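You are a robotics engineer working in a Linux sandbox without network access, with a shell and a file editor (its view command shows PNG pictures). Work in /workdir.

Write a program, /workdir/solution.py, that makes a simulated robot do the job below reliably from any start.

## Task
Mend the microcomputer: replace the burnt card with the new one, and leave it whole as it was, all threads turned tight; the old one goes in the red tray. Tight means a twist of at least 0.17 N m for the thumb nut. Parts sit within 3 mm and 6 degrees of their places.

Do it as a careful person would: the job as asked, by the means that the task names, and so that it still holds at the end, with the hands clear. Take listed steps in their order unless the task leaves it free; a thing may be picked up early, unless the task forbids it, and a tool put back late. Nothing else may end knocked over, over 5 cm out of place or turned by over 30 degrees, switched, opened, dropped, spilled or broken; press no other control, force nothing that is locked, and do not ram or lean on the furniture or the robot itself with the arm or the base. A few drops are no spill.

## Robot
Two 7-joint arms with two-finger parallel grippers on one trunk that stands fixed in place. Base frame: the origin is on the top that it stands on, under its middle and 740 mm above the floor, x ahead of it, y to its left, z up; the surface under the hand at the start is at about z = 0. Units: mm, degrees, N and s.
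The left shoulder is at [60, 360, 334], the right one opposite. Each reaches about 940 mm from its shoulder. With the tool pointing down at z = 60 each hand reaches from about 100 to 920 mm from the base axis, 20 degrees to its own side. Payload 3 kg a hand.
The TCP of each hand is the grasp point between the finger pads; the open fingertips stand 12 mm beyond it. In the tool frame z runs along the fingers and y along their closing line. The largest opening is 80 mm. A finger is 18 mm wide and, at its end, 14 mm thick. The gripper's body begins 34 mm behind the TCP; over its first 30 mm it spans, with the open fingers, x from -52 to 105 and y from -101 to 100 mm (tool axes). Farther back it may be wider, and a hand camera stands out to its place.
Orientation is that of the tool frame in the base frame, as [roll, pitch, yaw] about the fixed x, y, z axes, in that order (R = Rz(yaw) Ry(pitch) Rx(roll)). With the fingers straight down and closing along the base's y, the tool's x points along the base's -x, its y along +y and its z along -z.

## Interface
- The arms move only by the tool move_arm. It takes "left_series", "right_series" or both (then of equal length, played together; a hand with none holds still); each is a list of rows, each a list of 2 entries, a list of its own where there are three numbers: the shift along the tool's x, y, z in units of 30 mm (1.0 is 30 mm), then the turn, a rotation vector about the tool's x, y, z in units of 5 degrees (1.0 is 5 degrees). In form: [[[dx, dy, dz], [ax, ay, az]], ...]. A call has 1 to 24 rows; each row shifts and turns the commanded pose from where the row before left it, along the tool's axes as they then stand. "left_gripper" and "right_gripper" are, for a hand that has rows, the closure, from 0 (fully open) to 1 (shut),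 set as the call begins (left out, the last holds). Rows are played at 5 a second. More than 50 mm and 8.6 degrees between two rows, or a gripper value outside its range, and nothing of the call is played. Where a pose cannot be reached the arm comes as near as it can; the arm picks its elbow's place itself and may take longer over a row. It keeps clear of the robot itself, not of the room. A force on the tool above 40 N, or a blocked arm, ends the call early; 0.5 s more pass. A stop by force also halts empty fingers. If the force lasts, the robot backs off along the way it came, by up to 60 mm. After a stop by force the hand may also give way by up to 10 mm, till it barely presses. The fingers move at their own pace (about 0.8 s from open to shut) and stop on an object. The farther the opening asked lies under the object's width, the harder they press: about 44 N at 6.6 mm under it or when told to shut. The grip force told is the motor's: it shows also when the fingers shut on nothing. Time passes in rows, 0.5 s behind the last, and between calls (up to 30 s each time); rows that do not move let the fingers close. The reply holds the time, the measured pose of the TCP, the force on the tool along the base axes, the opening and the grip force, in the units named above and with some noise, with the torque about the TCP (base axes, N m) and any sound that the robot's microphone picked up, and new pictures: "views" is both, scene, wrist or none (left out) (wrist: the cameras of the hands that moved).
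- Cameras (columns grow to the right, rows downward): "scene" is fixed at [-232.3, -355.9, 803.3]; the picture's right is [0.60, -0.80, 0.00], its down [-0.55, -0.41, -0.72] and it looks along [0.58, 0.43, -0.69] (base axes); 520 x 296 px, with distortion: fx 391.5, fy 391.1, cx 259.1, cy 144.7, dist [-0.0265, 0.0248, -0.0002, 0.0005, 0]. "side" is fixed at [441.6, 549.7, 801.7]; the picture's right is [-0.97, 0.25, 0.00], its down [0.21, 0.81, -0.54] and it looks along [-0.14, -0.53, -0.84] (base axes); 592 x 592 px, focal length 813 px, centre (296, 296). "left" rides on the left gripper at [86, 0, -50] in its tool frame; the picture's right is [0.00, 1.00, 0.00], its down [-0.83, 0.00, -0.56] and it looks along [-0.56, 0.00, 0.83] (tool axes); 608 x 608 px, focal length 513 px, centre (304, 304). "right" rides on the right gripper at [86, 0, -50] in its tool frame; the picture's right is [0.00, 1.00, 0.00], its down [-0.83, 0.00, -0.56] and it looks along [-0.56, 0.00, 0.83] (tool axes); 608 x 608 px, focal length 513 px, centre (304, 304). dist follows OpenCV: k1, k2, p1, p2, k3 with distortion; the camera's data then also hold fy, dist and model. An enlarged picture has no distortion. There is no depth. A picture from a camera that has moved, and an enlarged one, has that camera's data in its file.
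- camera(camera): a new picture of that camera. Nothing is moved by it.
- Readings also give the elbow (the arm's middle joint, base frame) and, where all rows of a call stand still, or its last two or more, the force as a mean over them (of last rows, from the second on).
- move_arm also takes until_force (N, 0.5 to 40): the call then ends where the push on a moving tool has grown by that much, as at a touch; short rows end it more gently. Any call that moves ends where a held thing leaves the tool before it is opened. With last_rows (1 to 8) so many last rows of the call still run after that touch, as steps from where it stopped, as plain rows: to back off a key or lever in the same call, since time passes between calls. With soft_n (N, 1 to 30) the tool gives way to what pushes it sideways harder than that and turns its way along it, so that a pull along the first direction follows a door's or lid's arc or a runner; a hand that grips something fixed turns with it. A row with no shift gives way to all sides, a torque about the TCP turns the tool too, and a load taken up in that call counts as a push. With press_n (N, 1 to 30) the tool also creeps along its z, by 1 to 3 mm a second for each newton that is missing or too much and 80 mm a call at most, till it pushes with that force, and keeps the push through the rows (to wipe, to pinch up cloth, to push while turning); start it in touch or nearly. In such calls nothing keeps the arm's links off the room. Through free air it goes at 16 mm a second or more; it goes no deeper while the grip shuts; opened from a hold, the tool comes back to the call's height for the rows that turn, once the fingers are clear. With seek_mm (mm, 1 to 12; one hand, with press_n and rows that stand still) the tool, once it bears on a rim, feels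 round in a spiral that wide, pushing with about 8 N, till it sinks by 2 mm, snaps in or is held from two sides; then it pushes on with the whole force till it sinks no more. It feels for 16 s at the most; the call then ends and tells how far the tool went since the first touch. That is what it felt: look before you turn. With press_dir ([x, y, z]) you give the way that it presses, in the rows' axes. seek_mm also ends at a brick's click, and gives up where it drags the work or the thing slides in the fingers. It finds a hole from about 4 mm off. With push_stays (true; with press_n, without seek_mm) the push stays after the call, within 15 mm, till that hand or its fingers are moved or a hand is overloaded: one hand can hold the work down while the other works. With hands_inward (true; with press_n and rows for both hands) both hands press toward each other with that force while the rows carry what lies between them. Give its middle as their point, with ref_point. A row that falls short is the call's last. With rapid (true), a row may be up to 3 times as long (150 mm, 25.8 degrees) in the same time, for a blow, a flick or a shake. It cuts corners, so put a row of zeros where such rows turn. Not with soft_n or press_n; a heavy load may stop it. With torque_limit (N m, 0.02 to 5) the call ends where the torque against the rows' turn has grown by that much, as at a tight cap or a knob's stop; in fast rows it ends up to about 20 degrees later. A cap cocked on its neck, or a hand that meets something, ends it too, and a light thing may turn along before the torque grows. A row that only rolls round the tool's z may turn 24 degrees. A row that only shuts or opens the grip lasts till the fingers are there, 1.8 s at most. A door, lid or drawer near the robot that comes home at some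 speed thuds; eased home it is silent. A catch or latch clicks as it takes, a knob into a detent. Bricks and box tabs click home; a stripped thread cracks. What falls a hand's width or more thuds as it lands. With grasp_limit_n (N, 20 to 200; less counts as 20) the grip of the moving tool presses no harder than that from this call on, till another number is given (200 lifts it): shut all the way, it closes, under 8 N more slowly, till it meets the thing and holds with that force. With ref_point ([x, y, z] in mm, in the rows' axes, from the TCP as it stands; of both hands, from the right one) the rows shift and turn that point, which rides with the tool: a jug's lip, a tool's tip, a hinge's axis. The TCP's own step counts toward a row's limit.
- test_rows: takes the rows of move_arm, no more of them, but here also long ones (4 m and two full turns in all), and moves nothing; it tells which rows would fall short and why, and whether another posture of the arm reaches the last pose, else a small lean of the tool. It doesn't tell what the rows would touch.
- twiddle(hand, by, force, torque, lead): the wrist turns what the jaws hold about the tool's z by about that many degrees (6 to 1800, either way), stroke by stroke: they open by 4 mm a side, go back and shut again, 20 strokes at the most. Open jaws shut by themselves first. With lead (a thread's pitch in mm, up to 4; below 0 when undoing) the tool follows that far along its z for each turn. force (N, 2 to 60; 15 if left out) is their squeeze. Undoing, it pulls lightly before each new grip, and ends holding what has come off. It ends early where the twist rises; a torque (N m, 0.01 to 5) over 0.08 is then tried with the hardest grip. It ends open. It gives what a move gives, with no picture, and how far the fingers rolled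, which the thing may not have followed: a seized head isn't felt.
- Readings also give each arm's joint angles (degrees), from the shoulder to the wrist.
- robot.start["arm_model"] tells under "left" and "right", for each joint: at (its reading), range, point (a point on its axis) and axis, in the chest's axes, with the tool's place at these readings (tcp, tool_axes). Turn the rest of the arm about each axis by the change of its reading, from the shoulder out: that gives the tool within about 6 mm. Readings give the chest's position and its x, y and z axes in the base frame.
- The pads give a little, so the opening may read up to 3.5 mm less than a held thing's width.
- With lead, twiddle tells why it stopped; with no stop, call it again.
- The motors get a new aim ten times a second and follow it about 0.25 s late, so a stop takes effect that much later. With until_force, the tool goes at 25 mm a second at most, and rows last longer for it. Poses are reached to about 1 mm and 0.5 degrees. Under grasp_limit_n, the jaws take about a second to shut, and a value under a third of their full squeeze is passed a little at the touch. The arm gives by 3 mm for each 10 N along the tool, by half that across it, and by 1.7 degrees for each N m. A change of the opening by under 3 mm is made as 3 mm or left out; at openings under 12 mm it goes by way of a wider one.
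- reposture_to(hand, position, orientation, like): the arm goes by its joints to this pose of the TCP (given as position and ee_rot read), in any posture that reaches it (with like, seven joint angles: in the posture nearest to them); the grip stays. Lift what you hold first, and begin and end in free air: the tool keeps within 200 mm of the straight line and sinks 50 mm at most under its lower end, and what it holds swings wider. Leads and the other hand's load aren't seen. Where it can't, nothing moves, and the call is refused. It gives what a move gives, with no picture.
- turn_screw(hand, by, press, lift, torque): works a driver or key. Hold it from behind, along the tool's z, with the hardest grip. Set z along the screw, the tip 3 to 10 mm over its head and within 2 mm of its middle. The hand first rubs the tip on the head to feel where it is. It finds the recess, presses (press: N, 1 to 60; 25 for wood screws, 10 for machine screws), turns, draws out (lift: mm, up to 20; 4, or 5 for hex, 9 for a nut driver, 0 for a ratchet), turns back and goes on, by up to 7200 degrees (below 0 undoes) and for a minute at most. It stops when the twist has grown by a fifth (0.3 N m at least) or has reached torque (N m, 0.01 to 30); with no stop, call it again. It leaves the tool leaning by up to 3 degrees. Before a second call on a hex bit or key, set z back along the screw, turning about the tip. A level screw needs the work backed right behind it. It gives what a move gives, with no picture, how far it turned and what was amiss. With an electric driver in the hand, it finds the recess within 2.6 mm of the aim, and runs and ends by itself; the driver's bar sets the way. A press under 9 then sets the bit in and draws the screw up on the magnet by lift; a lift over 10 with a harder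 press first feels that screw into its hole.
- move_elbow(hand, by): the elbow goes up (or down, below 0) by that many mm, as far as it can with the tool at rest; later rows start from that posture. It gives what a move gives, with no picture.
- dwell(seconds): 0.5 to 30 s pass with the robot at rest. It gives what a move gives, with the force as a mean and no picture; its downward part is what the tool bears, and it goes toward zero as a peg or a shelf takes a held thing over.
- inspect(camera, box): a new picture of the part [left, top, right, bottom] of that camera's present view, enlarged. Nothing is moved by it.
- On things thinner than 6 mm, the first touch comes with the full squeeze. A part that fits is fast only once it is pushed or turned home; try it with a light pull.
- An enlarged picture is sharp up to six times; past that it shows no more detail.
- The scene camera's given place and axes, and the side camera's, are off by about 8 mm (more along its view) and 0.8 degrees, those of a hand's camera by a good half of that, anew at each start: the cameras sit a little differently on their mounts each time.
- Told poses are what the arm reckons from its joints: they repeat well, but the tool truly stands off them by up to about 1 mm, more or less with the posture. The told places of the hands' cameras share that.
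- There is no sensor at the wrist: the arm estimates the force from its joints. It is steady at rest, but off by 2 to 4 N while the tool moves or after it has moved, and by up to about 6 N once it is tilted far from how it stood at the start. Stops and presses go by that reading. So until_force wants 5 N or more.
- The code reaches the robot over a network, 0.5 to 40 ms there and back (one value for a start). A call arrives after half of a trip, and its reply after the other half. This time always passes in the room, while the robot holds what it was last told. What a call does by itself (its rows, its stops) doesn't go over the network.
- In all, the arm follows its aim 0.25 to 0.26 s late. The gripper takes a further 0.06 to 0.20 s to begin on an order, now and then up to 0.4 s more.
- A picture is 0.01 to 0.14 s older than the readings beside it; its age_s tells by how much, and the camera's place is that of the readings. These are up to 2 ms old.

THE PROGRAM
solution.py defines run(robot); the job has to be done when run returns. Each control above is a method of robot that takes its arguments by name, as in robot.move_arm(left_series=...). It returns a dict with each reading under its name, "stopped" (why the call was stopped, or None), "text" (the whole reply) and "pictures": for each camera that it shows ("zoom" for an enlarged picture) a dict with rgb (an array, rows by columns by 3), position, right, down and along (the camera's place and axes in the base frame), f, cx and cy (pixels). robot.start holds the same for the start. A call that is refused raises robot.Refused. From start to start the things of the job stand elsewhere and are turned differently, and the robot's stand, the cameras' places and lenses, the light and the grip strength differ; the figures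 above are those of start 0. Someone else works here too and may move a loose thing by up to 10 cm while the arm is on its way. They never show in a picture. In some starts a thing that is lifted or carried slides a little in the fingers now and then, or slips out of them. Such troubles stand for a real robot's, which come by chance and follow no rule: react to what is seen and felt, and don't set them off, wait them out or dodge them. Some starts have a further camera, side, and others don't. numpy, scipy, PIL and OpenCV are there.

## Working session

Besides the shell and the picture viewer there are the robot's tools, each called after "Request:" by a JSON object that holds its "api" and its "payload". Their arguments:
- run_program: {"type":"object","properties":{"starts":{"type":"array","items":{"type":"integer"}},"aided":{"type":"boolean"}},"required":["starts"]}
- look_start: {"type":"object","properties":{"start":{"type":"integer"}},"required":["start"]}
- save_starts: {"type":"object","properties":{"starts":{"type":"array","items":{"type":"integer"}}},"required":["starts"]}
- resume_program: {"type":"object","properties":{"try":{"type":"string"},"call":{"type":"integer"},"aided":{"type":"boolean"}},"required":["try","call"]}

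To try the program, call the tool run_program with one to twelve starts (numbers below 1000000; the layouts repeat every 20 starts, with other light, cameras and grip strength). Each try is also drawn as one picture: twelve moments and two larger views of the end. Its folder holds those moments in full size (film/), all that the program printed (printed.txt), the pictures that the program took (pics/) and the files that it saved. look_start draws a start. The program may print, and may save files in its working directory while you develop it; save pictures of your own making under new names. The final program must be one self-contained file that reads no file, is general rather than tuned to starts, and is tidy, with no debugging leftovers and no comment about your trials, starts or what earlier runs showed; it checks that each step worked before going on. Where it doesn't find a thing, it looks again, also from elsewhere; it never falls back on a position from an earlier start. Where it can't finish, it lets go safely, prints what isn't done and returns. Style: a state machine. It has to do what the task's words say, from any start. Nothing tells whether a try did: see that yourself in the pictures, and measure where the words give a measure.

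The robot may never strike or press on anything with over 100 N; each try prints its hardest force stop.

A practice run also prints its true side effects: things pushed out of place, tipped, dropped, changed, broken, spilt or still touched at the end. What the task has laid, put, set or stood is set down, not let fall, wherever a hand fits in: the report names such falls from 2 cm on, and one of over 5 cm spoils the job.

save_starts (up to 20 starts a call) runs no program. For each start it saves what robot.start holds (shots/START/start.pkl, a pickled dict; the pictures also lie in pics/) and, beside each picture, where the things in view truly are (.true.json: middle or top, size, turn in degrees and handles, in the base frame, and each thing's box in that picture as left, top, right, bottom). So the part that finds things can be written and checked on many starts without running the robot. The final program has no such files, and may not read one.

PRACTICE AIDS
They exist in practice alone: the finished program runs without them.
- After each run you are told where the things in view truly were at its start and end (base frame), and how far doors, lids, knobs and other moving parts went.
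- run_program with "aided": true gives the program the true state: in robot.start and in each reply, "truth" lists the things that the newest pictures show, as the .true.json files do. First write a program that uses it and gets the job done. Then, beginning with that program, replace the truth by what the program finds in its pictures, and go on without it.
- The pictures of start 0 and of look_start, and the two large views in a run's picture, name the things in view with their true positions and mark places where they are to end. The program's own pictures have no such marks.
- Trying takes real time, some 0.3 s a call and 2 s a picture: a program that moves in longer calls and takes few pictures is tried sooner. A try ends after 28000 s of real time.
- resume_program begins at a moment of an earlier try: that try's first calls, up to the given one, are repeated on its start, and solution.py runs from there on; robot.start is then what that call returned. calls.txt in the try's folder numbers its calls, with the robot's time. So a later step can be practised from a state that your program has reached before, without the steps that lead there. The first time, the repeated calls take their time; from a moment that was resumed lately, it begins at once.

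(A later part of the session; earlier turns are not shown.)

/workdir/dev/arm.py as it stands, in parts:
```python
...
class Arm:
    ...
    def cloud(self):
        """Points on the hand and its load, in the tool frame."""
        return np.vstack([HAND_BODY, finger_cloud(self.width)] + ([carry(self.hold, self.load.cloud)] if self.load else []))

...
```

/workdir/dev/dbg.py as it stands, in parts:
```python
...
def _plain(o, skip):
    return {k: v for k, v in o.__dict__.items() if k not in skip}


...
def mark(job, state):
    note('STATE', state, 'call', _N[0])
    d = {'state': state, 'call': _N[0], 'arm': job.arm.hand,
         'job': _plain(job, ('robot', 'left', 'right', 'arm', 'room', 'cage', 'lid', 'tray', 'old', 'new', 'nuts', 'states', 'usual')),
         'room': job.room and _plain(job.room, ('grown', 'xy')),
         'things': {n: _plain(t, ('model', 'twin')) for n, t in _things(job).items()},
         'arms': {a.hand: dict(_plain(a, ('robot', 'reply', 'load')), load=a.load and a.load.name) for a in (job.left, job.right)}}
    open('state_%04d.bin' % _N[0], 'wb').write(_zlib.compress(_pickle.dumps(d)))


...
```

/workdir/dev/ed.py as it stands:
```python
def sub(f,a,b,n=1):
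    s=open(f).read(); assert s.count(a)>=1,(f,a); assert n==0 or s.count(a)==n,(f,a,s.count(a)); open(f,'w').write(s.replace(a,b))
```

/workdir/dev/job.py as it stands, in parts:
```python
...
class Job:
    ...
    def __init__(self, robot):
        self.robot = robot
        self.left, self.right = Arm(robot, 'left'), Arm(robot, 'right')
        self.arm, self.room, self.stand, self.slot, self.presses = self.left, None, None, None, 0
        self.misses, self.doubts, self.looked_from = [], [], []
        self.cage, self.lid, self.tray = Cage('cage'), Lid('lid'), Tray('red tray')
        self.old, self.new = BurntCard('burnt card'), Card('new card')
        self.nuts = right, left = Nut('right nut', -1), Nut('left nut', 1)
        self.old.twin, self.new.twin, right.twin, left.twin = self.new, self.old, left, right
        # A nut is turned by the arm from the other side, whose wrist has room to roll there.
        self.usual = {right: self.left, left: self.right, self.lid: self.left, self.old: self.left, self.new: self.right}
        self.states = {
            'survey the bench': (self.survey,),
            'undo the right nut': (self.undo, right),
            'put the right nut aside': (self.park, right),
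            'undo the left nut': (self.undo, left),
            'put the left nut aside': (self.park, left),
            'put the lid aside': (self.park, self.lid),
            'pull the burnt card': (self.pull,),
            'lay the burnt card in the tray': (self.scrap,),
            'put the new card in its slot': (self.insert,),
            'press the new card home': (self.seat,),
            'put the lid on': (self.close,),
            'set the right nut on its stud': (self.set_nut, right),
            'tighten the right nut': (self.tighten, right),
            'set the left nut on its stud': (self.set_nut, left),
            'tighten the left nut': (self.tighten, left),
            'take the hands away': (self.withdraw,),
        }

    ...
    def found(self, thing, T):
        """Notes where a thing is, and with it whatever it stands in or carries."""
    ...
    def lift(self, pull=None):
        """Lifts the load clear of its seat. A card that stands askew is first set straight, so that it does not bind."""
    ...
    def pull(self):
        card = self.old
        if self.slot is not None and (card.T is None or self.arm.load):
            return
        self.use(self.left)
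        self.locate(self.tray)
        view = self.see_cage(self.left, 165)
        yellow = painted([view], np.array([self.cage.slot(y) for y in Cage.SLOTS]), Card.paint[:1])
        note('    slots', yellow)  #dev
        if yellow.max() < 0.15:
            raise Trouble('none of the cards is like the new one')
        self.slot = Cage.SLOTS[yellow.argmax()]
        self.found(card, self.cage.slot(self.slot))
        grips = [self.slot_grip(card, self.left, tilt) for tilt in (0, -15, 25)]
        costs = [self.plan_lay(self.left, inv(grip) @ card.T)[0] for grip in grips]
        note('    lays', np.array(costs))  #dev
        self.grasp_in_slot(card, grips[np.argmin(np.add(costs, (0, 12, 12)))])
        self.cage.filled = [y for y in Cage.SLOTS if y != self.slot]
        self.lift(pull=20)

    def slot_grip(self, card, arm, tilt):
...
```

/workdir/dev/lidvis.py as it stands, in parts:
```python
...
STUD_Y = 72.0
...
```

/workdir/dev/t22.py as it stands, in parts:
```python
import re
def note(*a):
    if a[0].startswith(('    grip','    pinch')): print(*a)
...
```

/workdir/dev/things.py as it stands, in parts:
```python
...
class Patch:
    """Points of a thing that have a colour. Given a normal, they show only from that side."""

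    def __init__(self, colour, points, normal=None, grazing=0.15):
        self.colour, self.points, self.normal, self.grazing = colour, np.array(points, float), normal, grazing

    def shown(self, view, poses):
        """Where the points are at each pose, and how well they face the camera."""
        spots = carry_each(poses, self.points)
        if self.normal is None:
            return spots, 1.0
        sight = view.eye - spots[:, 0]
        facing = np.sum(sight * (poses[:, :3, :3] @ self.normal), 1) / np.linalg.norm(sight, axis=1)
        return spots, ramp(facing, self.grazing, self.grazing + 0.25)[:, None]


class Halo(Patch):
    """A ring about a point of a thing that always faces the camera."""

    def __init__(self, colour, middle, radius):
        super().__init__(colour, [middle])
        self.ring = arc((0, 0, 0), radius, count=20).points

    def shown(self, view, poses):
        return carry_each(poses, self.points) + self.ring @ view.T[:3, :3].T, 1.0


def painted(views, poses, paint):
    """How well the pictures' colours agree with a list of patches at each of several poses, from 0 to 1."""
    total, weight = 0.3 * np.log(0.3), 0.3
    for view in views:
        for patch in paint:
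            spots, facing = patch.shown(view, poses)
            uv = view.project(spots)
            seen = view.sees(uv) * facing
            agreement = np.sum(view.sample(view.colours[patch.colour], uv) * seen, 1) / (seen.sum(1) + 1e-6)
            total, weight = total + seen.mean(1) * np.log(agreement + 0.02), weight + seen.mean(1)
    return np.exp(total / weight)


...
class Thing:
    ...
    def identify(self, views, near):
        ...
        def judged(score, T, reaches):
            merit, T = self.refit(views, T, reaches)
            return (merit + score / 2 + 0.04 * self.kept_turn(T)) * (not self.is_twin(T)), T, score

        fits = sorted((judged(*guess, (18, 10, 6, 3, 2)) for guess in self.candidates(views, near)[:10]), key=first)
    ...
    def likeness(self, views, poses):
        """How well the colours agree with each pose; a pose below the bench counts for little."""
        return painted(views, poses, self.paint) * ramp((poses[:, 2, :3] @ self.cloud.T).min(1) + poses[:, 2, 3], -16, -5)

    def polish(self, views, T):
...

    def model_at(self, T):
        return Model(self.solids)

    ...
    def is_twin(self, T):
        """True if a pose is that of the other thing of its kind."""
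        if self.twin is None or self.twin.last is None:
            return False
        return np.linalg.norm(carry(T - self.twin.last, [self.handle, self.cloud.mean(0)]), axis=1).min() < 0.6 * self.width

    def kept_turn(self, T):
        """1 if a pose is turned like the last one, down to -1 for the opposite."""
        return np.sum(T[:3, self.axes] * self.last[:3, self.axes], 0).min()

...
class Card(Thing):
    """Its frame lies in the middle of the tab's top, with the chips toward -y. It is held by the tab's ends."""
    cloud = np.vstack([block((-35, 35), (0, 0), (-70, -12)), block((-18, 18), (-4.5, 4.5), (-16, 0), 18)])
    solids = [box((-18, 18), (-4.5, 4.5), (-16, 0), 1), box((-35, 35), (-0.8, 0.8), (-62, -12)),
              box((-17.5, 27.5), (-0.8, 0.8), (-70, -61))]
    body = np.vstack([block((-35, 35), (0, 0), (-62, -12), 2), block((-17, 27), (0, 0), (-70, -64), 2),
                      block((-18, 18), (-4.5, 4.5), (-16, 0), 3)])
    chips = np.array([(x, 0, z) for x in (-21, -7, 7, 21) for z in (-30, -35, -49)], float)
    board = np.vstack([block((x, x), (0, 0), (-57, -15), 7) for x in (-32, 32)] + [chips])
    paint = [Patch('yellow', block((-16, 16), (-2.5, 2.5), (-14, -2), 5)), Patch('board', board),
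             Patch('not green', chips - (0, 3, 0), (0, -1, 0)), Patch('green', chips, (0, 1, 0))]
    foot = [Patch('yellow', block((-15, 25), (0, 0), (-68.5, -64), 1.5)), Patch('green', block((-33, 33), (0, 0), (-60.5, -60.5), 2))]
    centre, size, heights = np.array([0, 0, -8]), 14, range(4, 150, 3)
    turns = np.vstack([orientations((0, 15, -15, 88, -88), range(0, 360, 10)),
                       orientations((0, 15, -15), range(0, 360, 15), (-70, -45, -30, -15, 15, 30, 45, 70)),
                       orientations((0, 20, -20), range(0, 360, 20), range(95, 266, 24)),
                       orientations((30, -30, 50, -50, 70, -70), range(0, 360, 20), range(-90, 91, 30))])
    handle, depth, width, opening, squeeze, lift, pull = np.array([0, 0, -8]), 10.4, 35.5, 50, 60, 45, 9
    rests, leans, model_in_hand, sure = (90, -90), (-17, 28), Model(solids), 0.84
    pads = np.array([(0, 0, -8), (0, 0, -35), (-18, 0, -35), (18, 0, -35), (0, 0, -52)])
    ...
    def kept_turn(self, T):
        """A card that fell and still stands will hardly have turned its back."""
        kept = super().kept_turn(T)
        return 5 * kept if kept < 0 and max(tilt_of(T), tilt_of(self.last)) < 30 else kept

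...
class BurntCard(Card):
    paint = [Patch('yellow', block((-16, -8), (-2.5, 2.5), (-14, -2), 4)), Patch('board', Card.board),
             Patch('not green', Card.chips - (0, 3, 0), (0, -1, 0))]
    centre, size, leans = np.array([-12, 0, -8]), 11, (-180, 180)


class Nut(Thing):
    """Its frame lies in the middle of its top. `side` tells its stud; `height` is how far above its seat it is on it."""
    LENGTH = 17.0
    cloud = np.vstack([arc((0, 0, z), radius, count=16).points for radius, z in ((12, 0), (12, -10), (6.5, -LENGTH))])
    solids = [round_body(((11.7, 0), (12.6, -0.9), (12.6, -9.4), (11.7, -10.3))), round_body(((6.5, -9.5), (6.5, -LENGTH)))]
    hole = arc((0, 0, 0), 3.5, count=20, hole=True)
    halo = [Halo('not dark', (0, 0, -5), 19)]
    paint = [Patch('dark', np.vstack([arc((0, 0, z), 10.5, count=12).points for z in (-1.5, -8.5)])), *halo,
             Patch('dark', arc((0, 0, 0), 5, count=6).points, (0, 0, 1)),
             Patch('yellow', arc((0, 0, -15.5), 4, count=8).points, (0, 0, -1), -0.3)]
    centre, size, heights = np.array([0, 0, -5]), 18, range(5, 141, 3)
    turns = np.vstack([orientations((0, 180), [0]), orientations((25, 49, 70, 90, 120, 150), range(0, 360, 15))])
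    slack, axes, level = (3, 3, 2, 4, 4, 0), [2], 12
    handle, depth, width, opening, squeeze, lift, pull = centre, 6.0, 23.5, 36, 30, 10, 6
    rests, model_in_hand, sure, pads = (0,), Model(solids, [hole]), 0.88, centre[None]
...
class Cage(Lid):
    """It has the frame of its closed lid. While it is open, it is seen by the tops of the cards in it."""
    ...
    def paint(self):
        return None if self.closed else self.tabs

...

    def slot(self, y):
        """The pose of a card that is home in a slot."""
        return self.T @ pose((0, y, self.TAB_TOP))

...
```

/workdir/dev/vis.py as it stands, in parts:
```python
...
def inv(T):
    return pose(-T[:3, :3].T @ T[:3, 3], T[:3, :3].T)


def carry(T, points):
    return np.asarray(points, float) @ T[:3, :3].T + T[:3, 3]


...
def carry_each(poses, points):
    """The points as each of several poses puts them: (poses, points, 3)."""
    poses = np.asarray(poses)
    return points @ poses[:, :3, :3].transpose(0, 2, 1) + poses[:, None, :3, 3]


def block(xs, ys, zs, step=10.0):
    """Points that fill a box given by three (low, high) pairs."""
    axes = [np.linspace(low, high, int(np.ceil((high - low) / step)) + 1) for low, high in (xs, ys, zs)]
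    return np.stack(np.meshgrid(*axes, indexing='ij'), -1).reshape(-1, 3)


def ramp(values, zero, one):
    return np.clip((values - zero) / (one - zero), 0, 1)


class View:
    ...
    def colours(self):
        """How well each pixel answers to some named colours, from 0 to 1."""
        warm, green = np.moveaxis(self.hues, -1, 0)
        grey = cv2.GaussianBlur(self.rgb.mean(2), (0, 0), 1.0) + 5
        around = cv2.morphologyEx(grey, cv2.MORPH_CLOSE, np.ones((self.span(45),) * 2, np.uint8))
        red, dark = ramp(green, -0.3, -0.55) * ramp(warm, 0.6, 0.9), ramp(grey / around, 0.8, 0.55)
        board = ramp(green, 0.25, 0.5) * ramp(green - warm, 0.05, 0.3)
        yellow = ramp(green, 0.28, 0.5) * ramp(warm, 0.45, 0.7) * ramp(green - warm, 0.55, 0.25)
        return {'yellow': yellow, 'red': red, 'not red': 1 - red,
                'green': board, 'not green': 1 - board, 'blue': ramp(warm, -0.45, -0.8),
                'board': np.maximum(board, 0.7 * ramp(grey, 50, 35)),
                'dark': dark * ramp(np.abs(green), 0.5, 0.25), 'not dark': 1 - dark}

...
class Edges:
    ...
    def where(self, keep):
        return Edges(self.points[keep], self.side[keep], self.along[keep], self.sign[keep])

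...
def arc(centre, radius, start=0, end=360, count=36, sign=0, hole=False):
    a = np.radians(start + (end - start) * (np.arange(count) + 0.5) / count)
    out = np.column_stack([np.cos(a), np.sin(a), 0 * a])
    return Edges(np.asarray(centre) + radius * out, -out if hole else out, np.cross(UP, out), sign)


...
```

View /tmp/m.png

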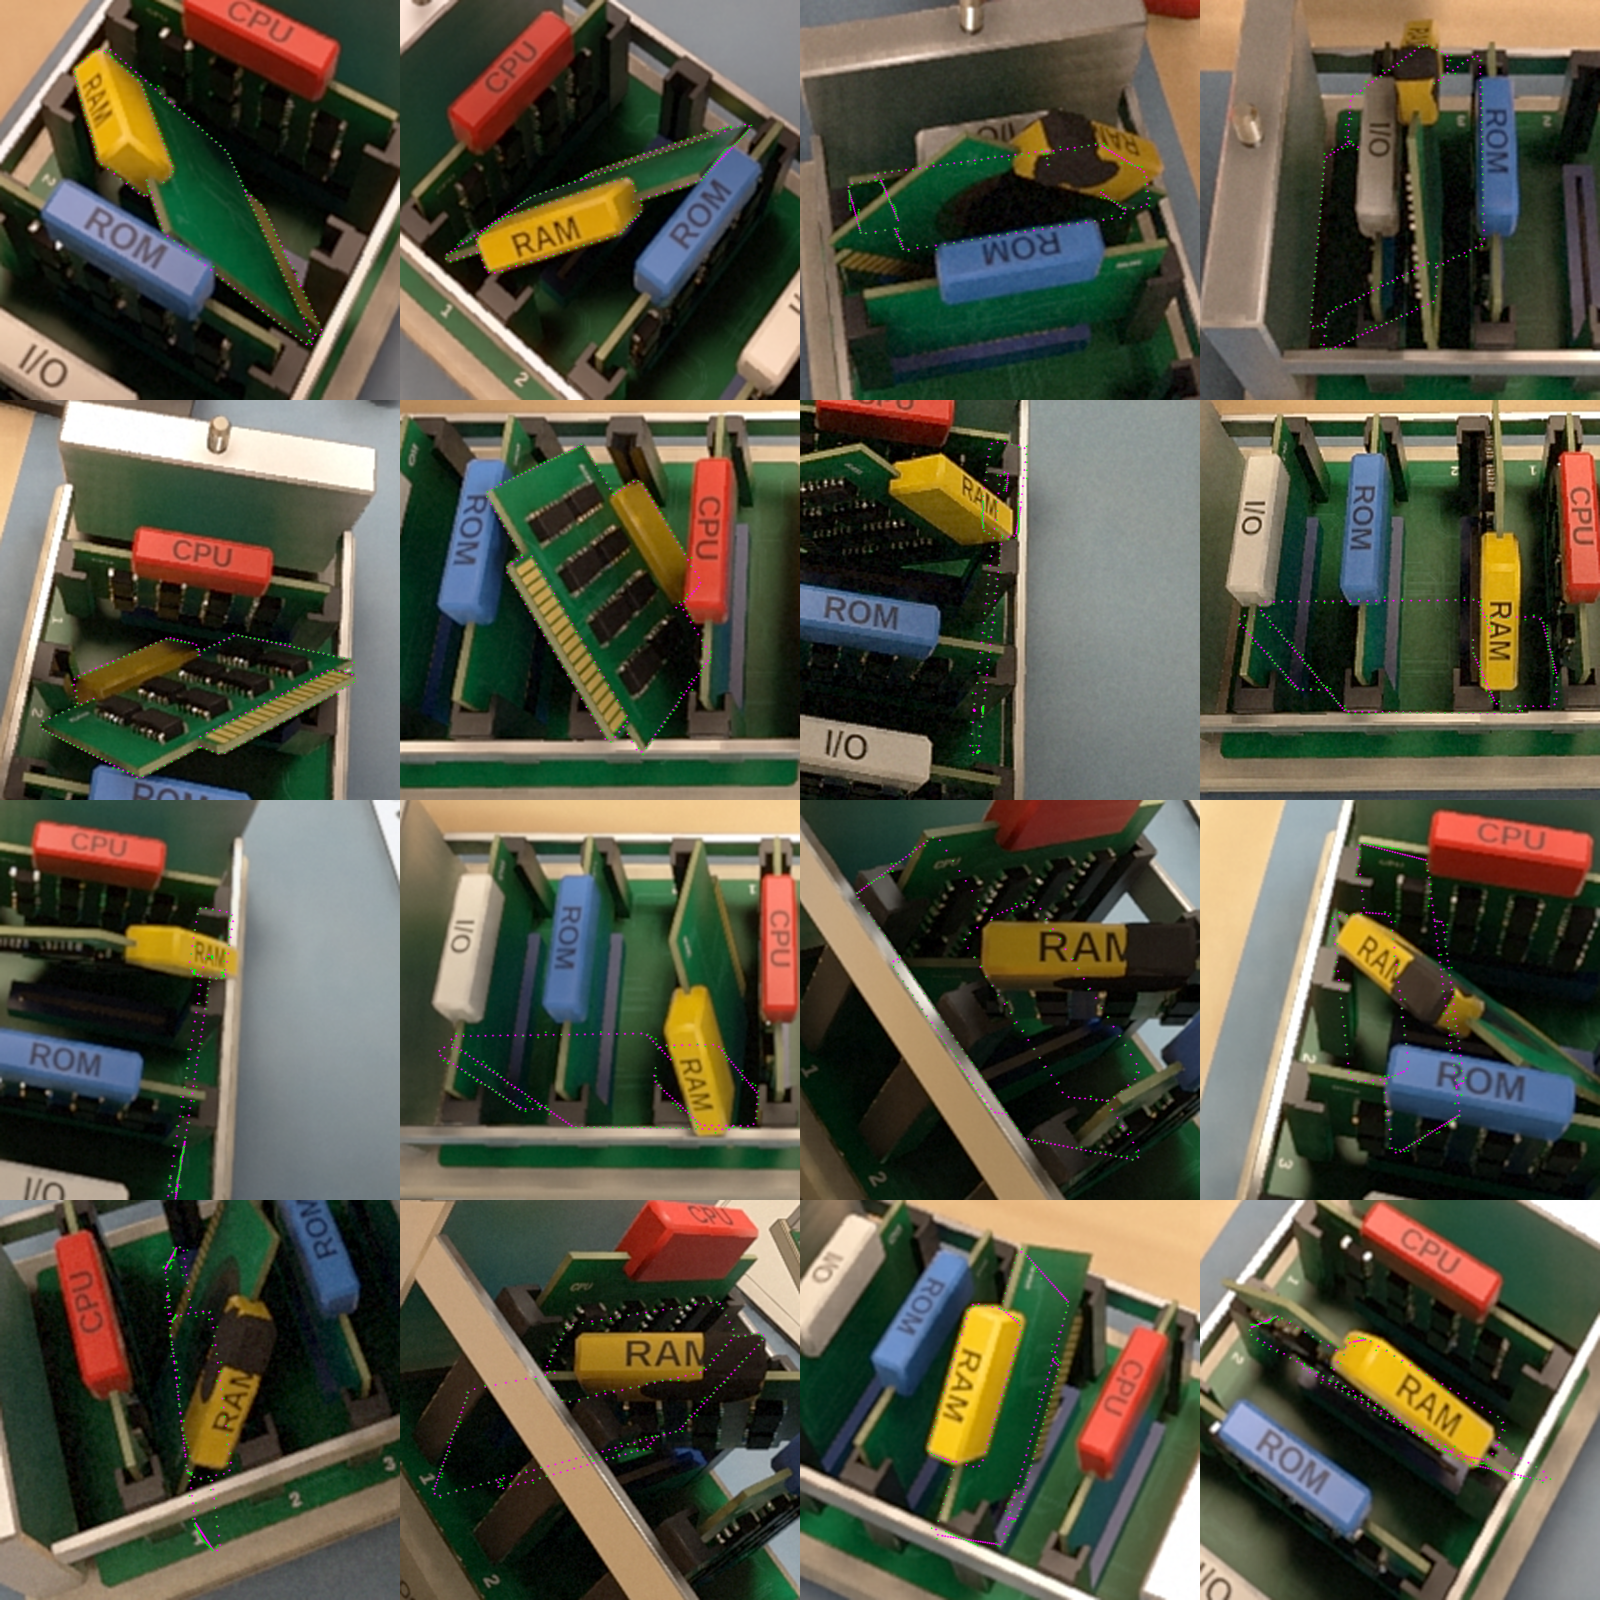

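```bash
cd /workdir/dev && ./py <<'EOF'
from ed import sub
sub('things.py','''    """Points of a thing that have a colour. Given a normal, they show only from that side."""

''','''    """Points of a thing that have a colour. Given a normal, they show only from that side."""
    sharpness = 1

''')
sub('things.py','''    """A ring about a point of a thing that always faces the camera."""

    def __init__(self, colour, middle, radius):
        super().__init__(colour, [middle])
        self.ring = arc((0, 0, 0), radius, count=20).points

    def shown(self, view, poses):
        return carry_each(poses, self.points) + self.ring @ view.T[:3, :3].T, 1.0
''','''    """A ring that faces the camera and keeps a margin round some points of a thing."""
    RING = arc((0, 0, 0), 1, count=20).points

    def __init__(self, colour, points, margin, sharpness=1):
        super().__init__(colour, points)
        self.margin, self.sharpness = margin, sharpness

    def shown(self, view, poses):
        spots, ring = carry_each(poses, self.points), self.RING @ view.T[:3, :3].T
        middle = spots.mean(1, keepdims=True)
        return middle + (((spots - middle) @ ring.T).max(1) + self.margin)[..., None] * ring, 1.0
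''')
sub('things.py','''np.log(agreement + 0.02), weight''','''np.log(agreement ** patch.sharpness + 0.02), weight''')
sub('things.py','''Halo('not dark', (0, 0, -5), 19)''','''Halo('not dark', [(0, 0, -5)], 19)''')
sub('vis.py','''        return {'yellow': yellow, 'red': red,''','''        return {'yellow': yellow, 'not yellow': 1 - yellow, 'red': red,''')
sub('things.py','''             Patch('not green', chips - (0, 3, 0), (0, -1, 0)), Patch('green', chips, (0, 1, 0))]
''','''             Patch('not green', chips - (0, 3, 0), (0, -1, 0)), Patch('green', chips, (0, 1, 0)),
             Halo('not yellow', block((-17, 17), (-4, 4), (-15, -1), 40), 2.5, sharpness=4)]
''')
sub('things.py','''    paint = [Patch('yellow', block((-16, -8), (-2.5, 2.5), (-14, -2), 4)), Patch('board', Card.board),
             Patch('not green', Card.chips - (0, 3, 0), (0, -1, 0))]
''','''    paint = [Patch('yellow', block((-16, -8), (-2.5, 2.5), (-14, -2), 4)), *Card.paint[1:3], Card.paint[4]]
''')
sub('things.py','''    def model_at(self, T):
        """Standing, it is in its stand''','''    def __init__(self, name, cage):
        super().__init__(name)
        self.cage = cage

    def possible(self, poses):
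        return super().possible(poses) * ramp(self.cage.clash(carry_each(poses, self.cloud)), 0.25, 0.02)

    def model_at(self, T):
        """Standing, it is in its stand''')
sub('things.py','''        """How well the colours agree with each pose; a pose below the bench counts for little."""
        return painted(views, poses, self.paint) * ramp((poses[:, 2, :3] @ self.cloud.T).min(1) + poses[:, 2, 3], -16, -5)
''','''        return painted(views, poses, self.paint) * self.possible(poses)

    def possible(self, poses):
        """1 for each pose that it can have, down to 0 for one that takes it through something."""
        return ramp((poses[:, 2, :3] @ self.cloud.T).min(1) + poses[:, 2, 3], -16, -5)
''')
sub('things.py','''            return (merit + score / 2 + 0.04 * self.kept_turn(T)) * (not self.is_twin(T)), T, score
''','''            sure = merit * self.possible(T[None])[0] + score / 2 + 0.04 * self.kept_turn(T)
            return sure * (not self.is_twin(T)), T, score
''')
sub('things.py','''    def slot(self, y):''','''    def clash(self, points):
        """For each set of points, the share that is cut off from the rest by the cage's sides or its cards."""
        x, y, z = np.moveaxis(carry(inv(self.last), points), -1, 0)
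        bays = np.where((np.abs(x) < 42) & (np.abs(y) < STUD_Y), np.searchsorted(sorted(self.filled), y), -1)
        shares = np.array([np.mean((bays == bay) & (z < -20), -1) for bay in range(-1, 5)])
        return shares.sum(0) - shares.max(0)

    def slot(self, y):''')
sub('job.py',"BurntCard('burnt card'), Card('new card')","BurntCard('burnt card', self.cage), Card('new card', self.cage)")
sub('job.py','''        self.found(card, self.cage.slot(self.slot))
        grips = [self''','''        self.cage.filled = [y for y in Cage.SLOTS if y != self.slot]
        self.found(card, self.cage.slot(self.slot))
        grips = [self''')
sub('job.py','''        self.cage.filled = [y for y in Cage.SLOTS if y != self.slot]
        self.lift(pull=20)''','''        self.lift(pull=20)''')
sub('dbg.py',"_plain(t, ('model', 'twin'))","_plain(t, ('model', 'twin', 'cage'))")
EOF
sed -i 's/^def note(\*a):$/import lib\ndef note(*a):/; s/^ims=\[\]/lib.note=note; ims=[]/' t22.py; ./py < t22.py
```

```text
025_start129 [220, 222] t 4.7 score 0.80 [149.70 56.91 65.26 | 140.35 63.77 -31.76] centre [182.  63.  77.]
    pinch right 10.7 worst 999 13 [187.16 73.40 116.05 | 180.00 0.00 4.87]
  t 0.2
022_start81 [188, 190] t 4.2 score 0.99 [188.12 5.42 114.11 | 0.80 4.19 10.97] centre [186.   5.  79.]
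    grip left 57.1 tight 56 [188.29 5.42 116.50 | -175.81 -0.80 100.92]
    pinch left 7.6 worst 999 20 [191.49 6.13 117.69 | 180.00 0.00 10.92]
  t 0.4
022_start83 [237, 239] t 4.8 score 1.16 [211.41 10.15 40.59 | -150.19 23.37 36.08] centre [231.   3.  68.]
    pinch right 71.0 worst 999 13 [258.04 1.97 99.25 | -180.00 0.00 -156.72]
  t 0.2
022_start90 [311, 313] t 5.0 score 1.10 [305.98 110.05 92.85 | -3.09 48.90 -0.92] centre [280. 109.  70.]
    pinch right 77.9 worst 999 13 [249.61 108.54 95.21 | 180.00 0.00 1.41]
  t 0.2
022_start86 [271, 273] t 4.7 score 1.18 [314.09 12.58 89.48 | 20.67 52.79 19.99] centre [285.  15.  70.]
    grip right 88.1 tight 88 [316.06 12.39 90.84 | 125.39 12.32 -86.73]
    pinch right 72.6 worst 999 20 [309.65 10.82 103.07 | 180.00 0.00 3.27]
  t 0.4
022_start92 [193, 199] t 4.2 score 0.81 [197.13 56.39 105.58 | -7.33 -85.89 -9.30] centre [231.  46. 103.]
    pinch left 8.5 worst 999 13 [247.90 41.47 135.80 | 180.00 0.00 163.38]
  t 0.3
022_start93 [186, 194] t 4.4 score 0.96 [242.04 57.48 90.18 | 55.78 -45.40 -67.72] centre [274.  55.  76.]
    grip right 154.7 tight 102 [240.69 60.32 93.28 | -128.66 24.24 -130.56]
    pinch left 25.2 worst 999 13 [266.04 34.85 117.66 | 180.00 0.00 158.59]
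  t 0.4
022_start94 [317, 319] t 4.7 score 1.24 [253.91 8.67 112.52 | 5.36 33.77 0.29] centre [235.  12.  84.]
    grip right 56.8 tight 56 [255.24 8.45 114.51 | 146.12 4.45 -92.70]
    pinch right 4.9 worst 999 20 [245.87 8.93 118.85 | 180.00 18.00 -2.70]
  t 0.4
```

View /tmp/m.png

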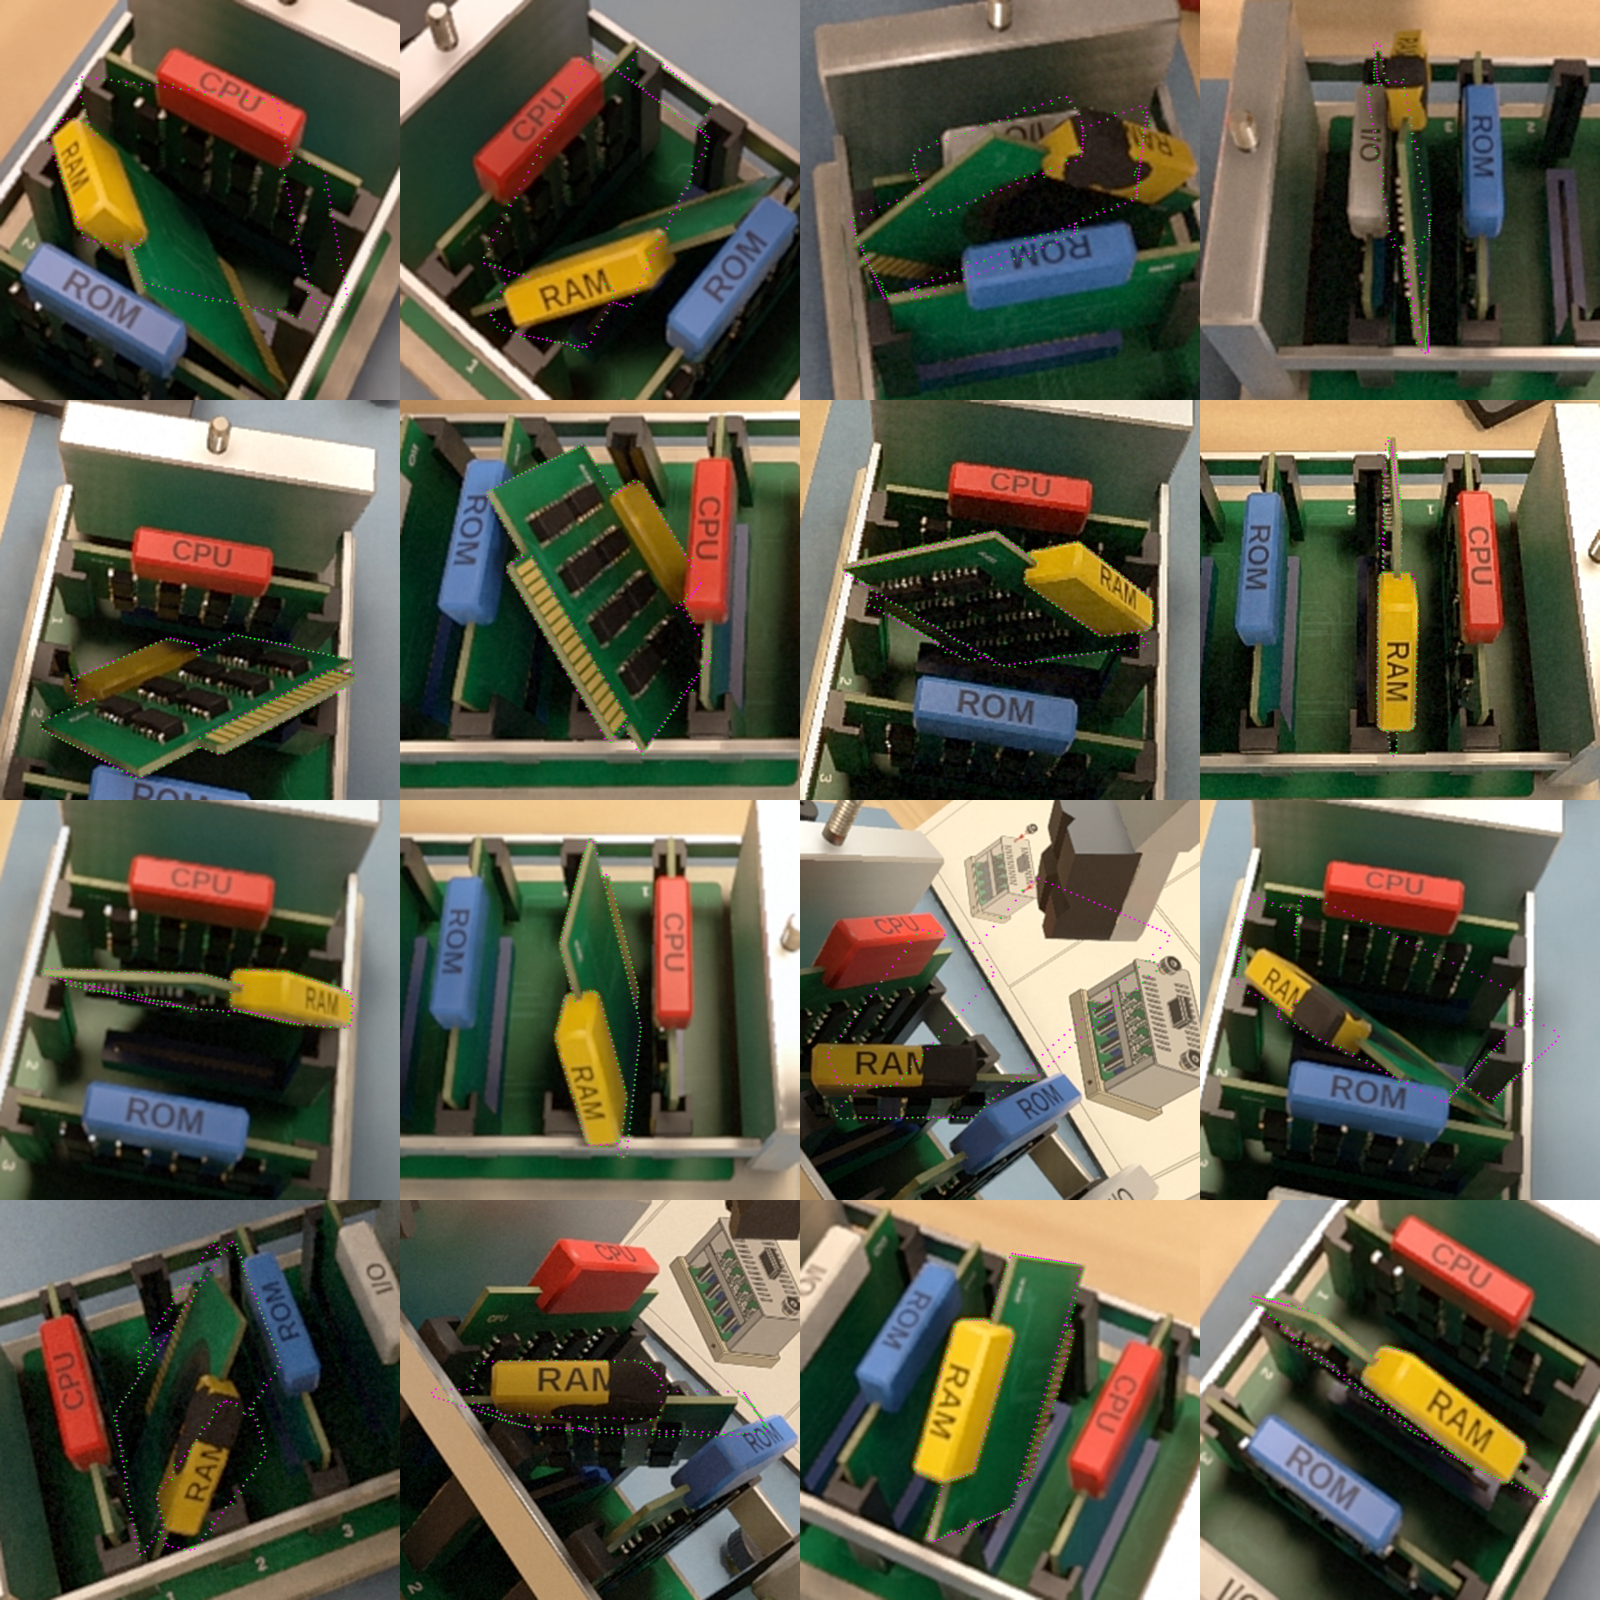

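```bash
cd /workdir/dev; ls -la; wc -l vis.py lidvis.py arm.py things.py room.py job.py dbg.py; cat build.py
```

```text
total 412
drwxr-xr-x 3 agent agent  4096 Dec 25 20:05 .
drwxr-xr-x 8 agent agent  4096 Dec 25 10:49 ..
-rw-r--r-- 1 agent agent  1309 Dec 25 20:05 _t.py
-rw-r--r-- 1 agent agent 13457 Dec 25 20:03 arm.bak
-rw-r--r-- 1 agent agent 13479 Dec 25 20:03 arm.py
-rw-r--r-- 1 agent agent  2286 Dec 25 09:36 base.py
-rw-r--r-- 1 agent agent   728 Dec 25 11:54 build.py
-rwxr-xr-x 1 agent agent   254 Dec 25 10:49 build.sh
-rw-r--r-- 1 agent agent  4688 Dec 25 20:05 dbg.py
-rw-r--r-- 1 agent agent   814 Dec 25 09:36 e1.py
-rw-r--r-- 1 agent agent  3390 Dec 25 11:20 e10.py
-rw-r--r-- 1 agent agent   985 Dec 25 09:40 e2.py
-rw-r--r-- 1 agent agent  1623 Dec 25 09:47 e3.py
-rw-r--r-- 1 agent agent  2659 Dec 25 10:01 e4.py
-rw-r--r-- 1 agent agent  3117 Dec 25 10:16 e5.py
-rw-r--r-- 1 agent agent   898 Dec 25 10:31 e6.py
-rw-r--r-- 1 agent agent  5103 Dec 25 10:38 e7.py
-rw-r--r-- 1 agent agent  7248 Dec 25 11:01 e8.py
-rw-r--r-- 1 agent agent  2590 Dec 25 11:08 e9.py
-rw-r--r-- 1 agent agent   151 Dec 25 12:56 ed.py
-rw-r--r-- 1 agent agent  1514 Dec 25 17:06 h_cards.py
-rw-r--r-- 1 agent agent   907 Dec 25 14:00 h_drop.py
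-rw-r--r-- 1 agent agent    41 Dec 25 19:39 h_n.py
-rw-r--r-- 1 agent agent   366 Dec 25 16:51 h_short.py
-rw-r--r-- 1 agent agent  1420 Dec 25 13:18 h_t1.py
-rw-r--r-- 1 agent agent 38640 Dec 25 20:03 job.bak
-rw-r--r-- 1 agent agent 41286 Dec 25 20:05 job.py
-rw-r--r-- 1 agent agent  2274 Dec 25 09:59 kin.py
-rwxr-xr-x 1 agent agent   551 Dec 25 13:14 lg.sh
-rw-r--r-- 1 agent agent  3856 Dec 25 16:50 lib.py
-rw-r--r-- 1 agent agent  3820 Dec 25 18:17 lidvis.py
-rwxr-xr-x 1 agent agent   603 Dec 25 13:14 lq.sh
-rw-r--r-- 1 agent agent   957 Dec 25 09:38 mont.py
drwxr-xr-x 3 agent agent  4096 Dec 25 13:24 old
-rw-r--r-- 1 agent agent    49 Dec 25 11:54 parts
-rw-r--r-- 1 agent agent   564 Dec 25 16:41 pe.py
-rw-r--r-- 1 agent agent   270 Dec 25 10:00 pio.py
-rw-r--r-- 1 agent agent   530 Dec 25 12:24 pm.py
-rwxr-xr-x 1 agent agent   122 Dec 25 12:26 py
-rw-r--r-- 1 agent agent  7898 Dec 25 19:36 room.py
-rw-r--r-- 1 agent agent   944 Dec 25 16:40 sm.py
-rw-r--r-- 1 agent agent   621 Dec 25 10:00 t1.py
-rw-r--r-- 1 agent agent   868 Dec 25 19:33 t10.py
-rw-r--r-- 1 agent agent   539 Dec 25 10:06 t2.py
-rw-r--r-- 1 agent agent  1091 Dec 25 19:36 t20.py
-rw-r--r-- 1 agent agent  1430 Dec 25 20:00 t21.py
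-rw-r--r-- 1 agent agent  1291 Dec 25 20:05 t22.py
-rw-r--r-- 1 agent agent  1251 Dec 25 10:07 t3.py
-rw-r--r-- 1 agent agent  2596 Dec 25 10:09 t4.py
-rw-r--r-- 1 agent agent   705 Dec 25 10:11 t5.py
-rw-r--r-- 1 agent agent   500 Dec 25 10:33 t6.py
-rw-r--r-- 1 agent agent  1445 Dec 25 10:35 t7.py
-rw-r--r-- 1 agent agent  1142 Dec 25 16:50 t8.py
-rw-r--r-- 1 agent agent  1124 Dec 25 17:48 t9.py
-rw-r--r-- 1 agent agent 20830 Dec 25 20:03 things.bak
-rw-r--r-- 1 agent agent 23179 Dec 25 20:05 things.py
-rw-r--r-- 1 agent agent  2236 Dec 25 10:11 tools.py
-rw-r--r-- 1 agent agent 13577 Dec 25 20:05 vis.py
-rw-r--r-- 1 agent agent 11479 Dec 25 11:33 vis_old.py
   347 vis.py
    71 lidvis.py
   260 arm.py
   442 things.py
   120 room.py
   841 job.py
   118 dbg.py
  2199 total
import sys,re,pickle,base64,py_compile
a=sys.argv[1:]
parts=open('/workdir/dev/parts').read().split()
src=''.join(open('/workdir/dev/'+f).read() for f in parts)
if a[:1]==['final']:
    src=''.join(l for l in src.splitlines(True) if not l.rstrip().endswith('#dev'))
else:
    src+=open('/workdir/dev/dbg.py').read()
    for x in a:
        if x.endswith('.py'): src+='\n\n'+open(x).read()
        if x.endswith('.bin'):
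            st=pickle.load(open('/workdir/shots/0/start.pkl','rb')); st.pop('pictures',None)
            src+="\nBLOB = %r\n"%base64.b64encode(pickle.dumps((open(x,'rb').read(),st))).decode()
open('/workdir/solution.py','w').write(src)
compile(src,'solution.py','exec'); print(len(src.splitlines()),'lines')
```

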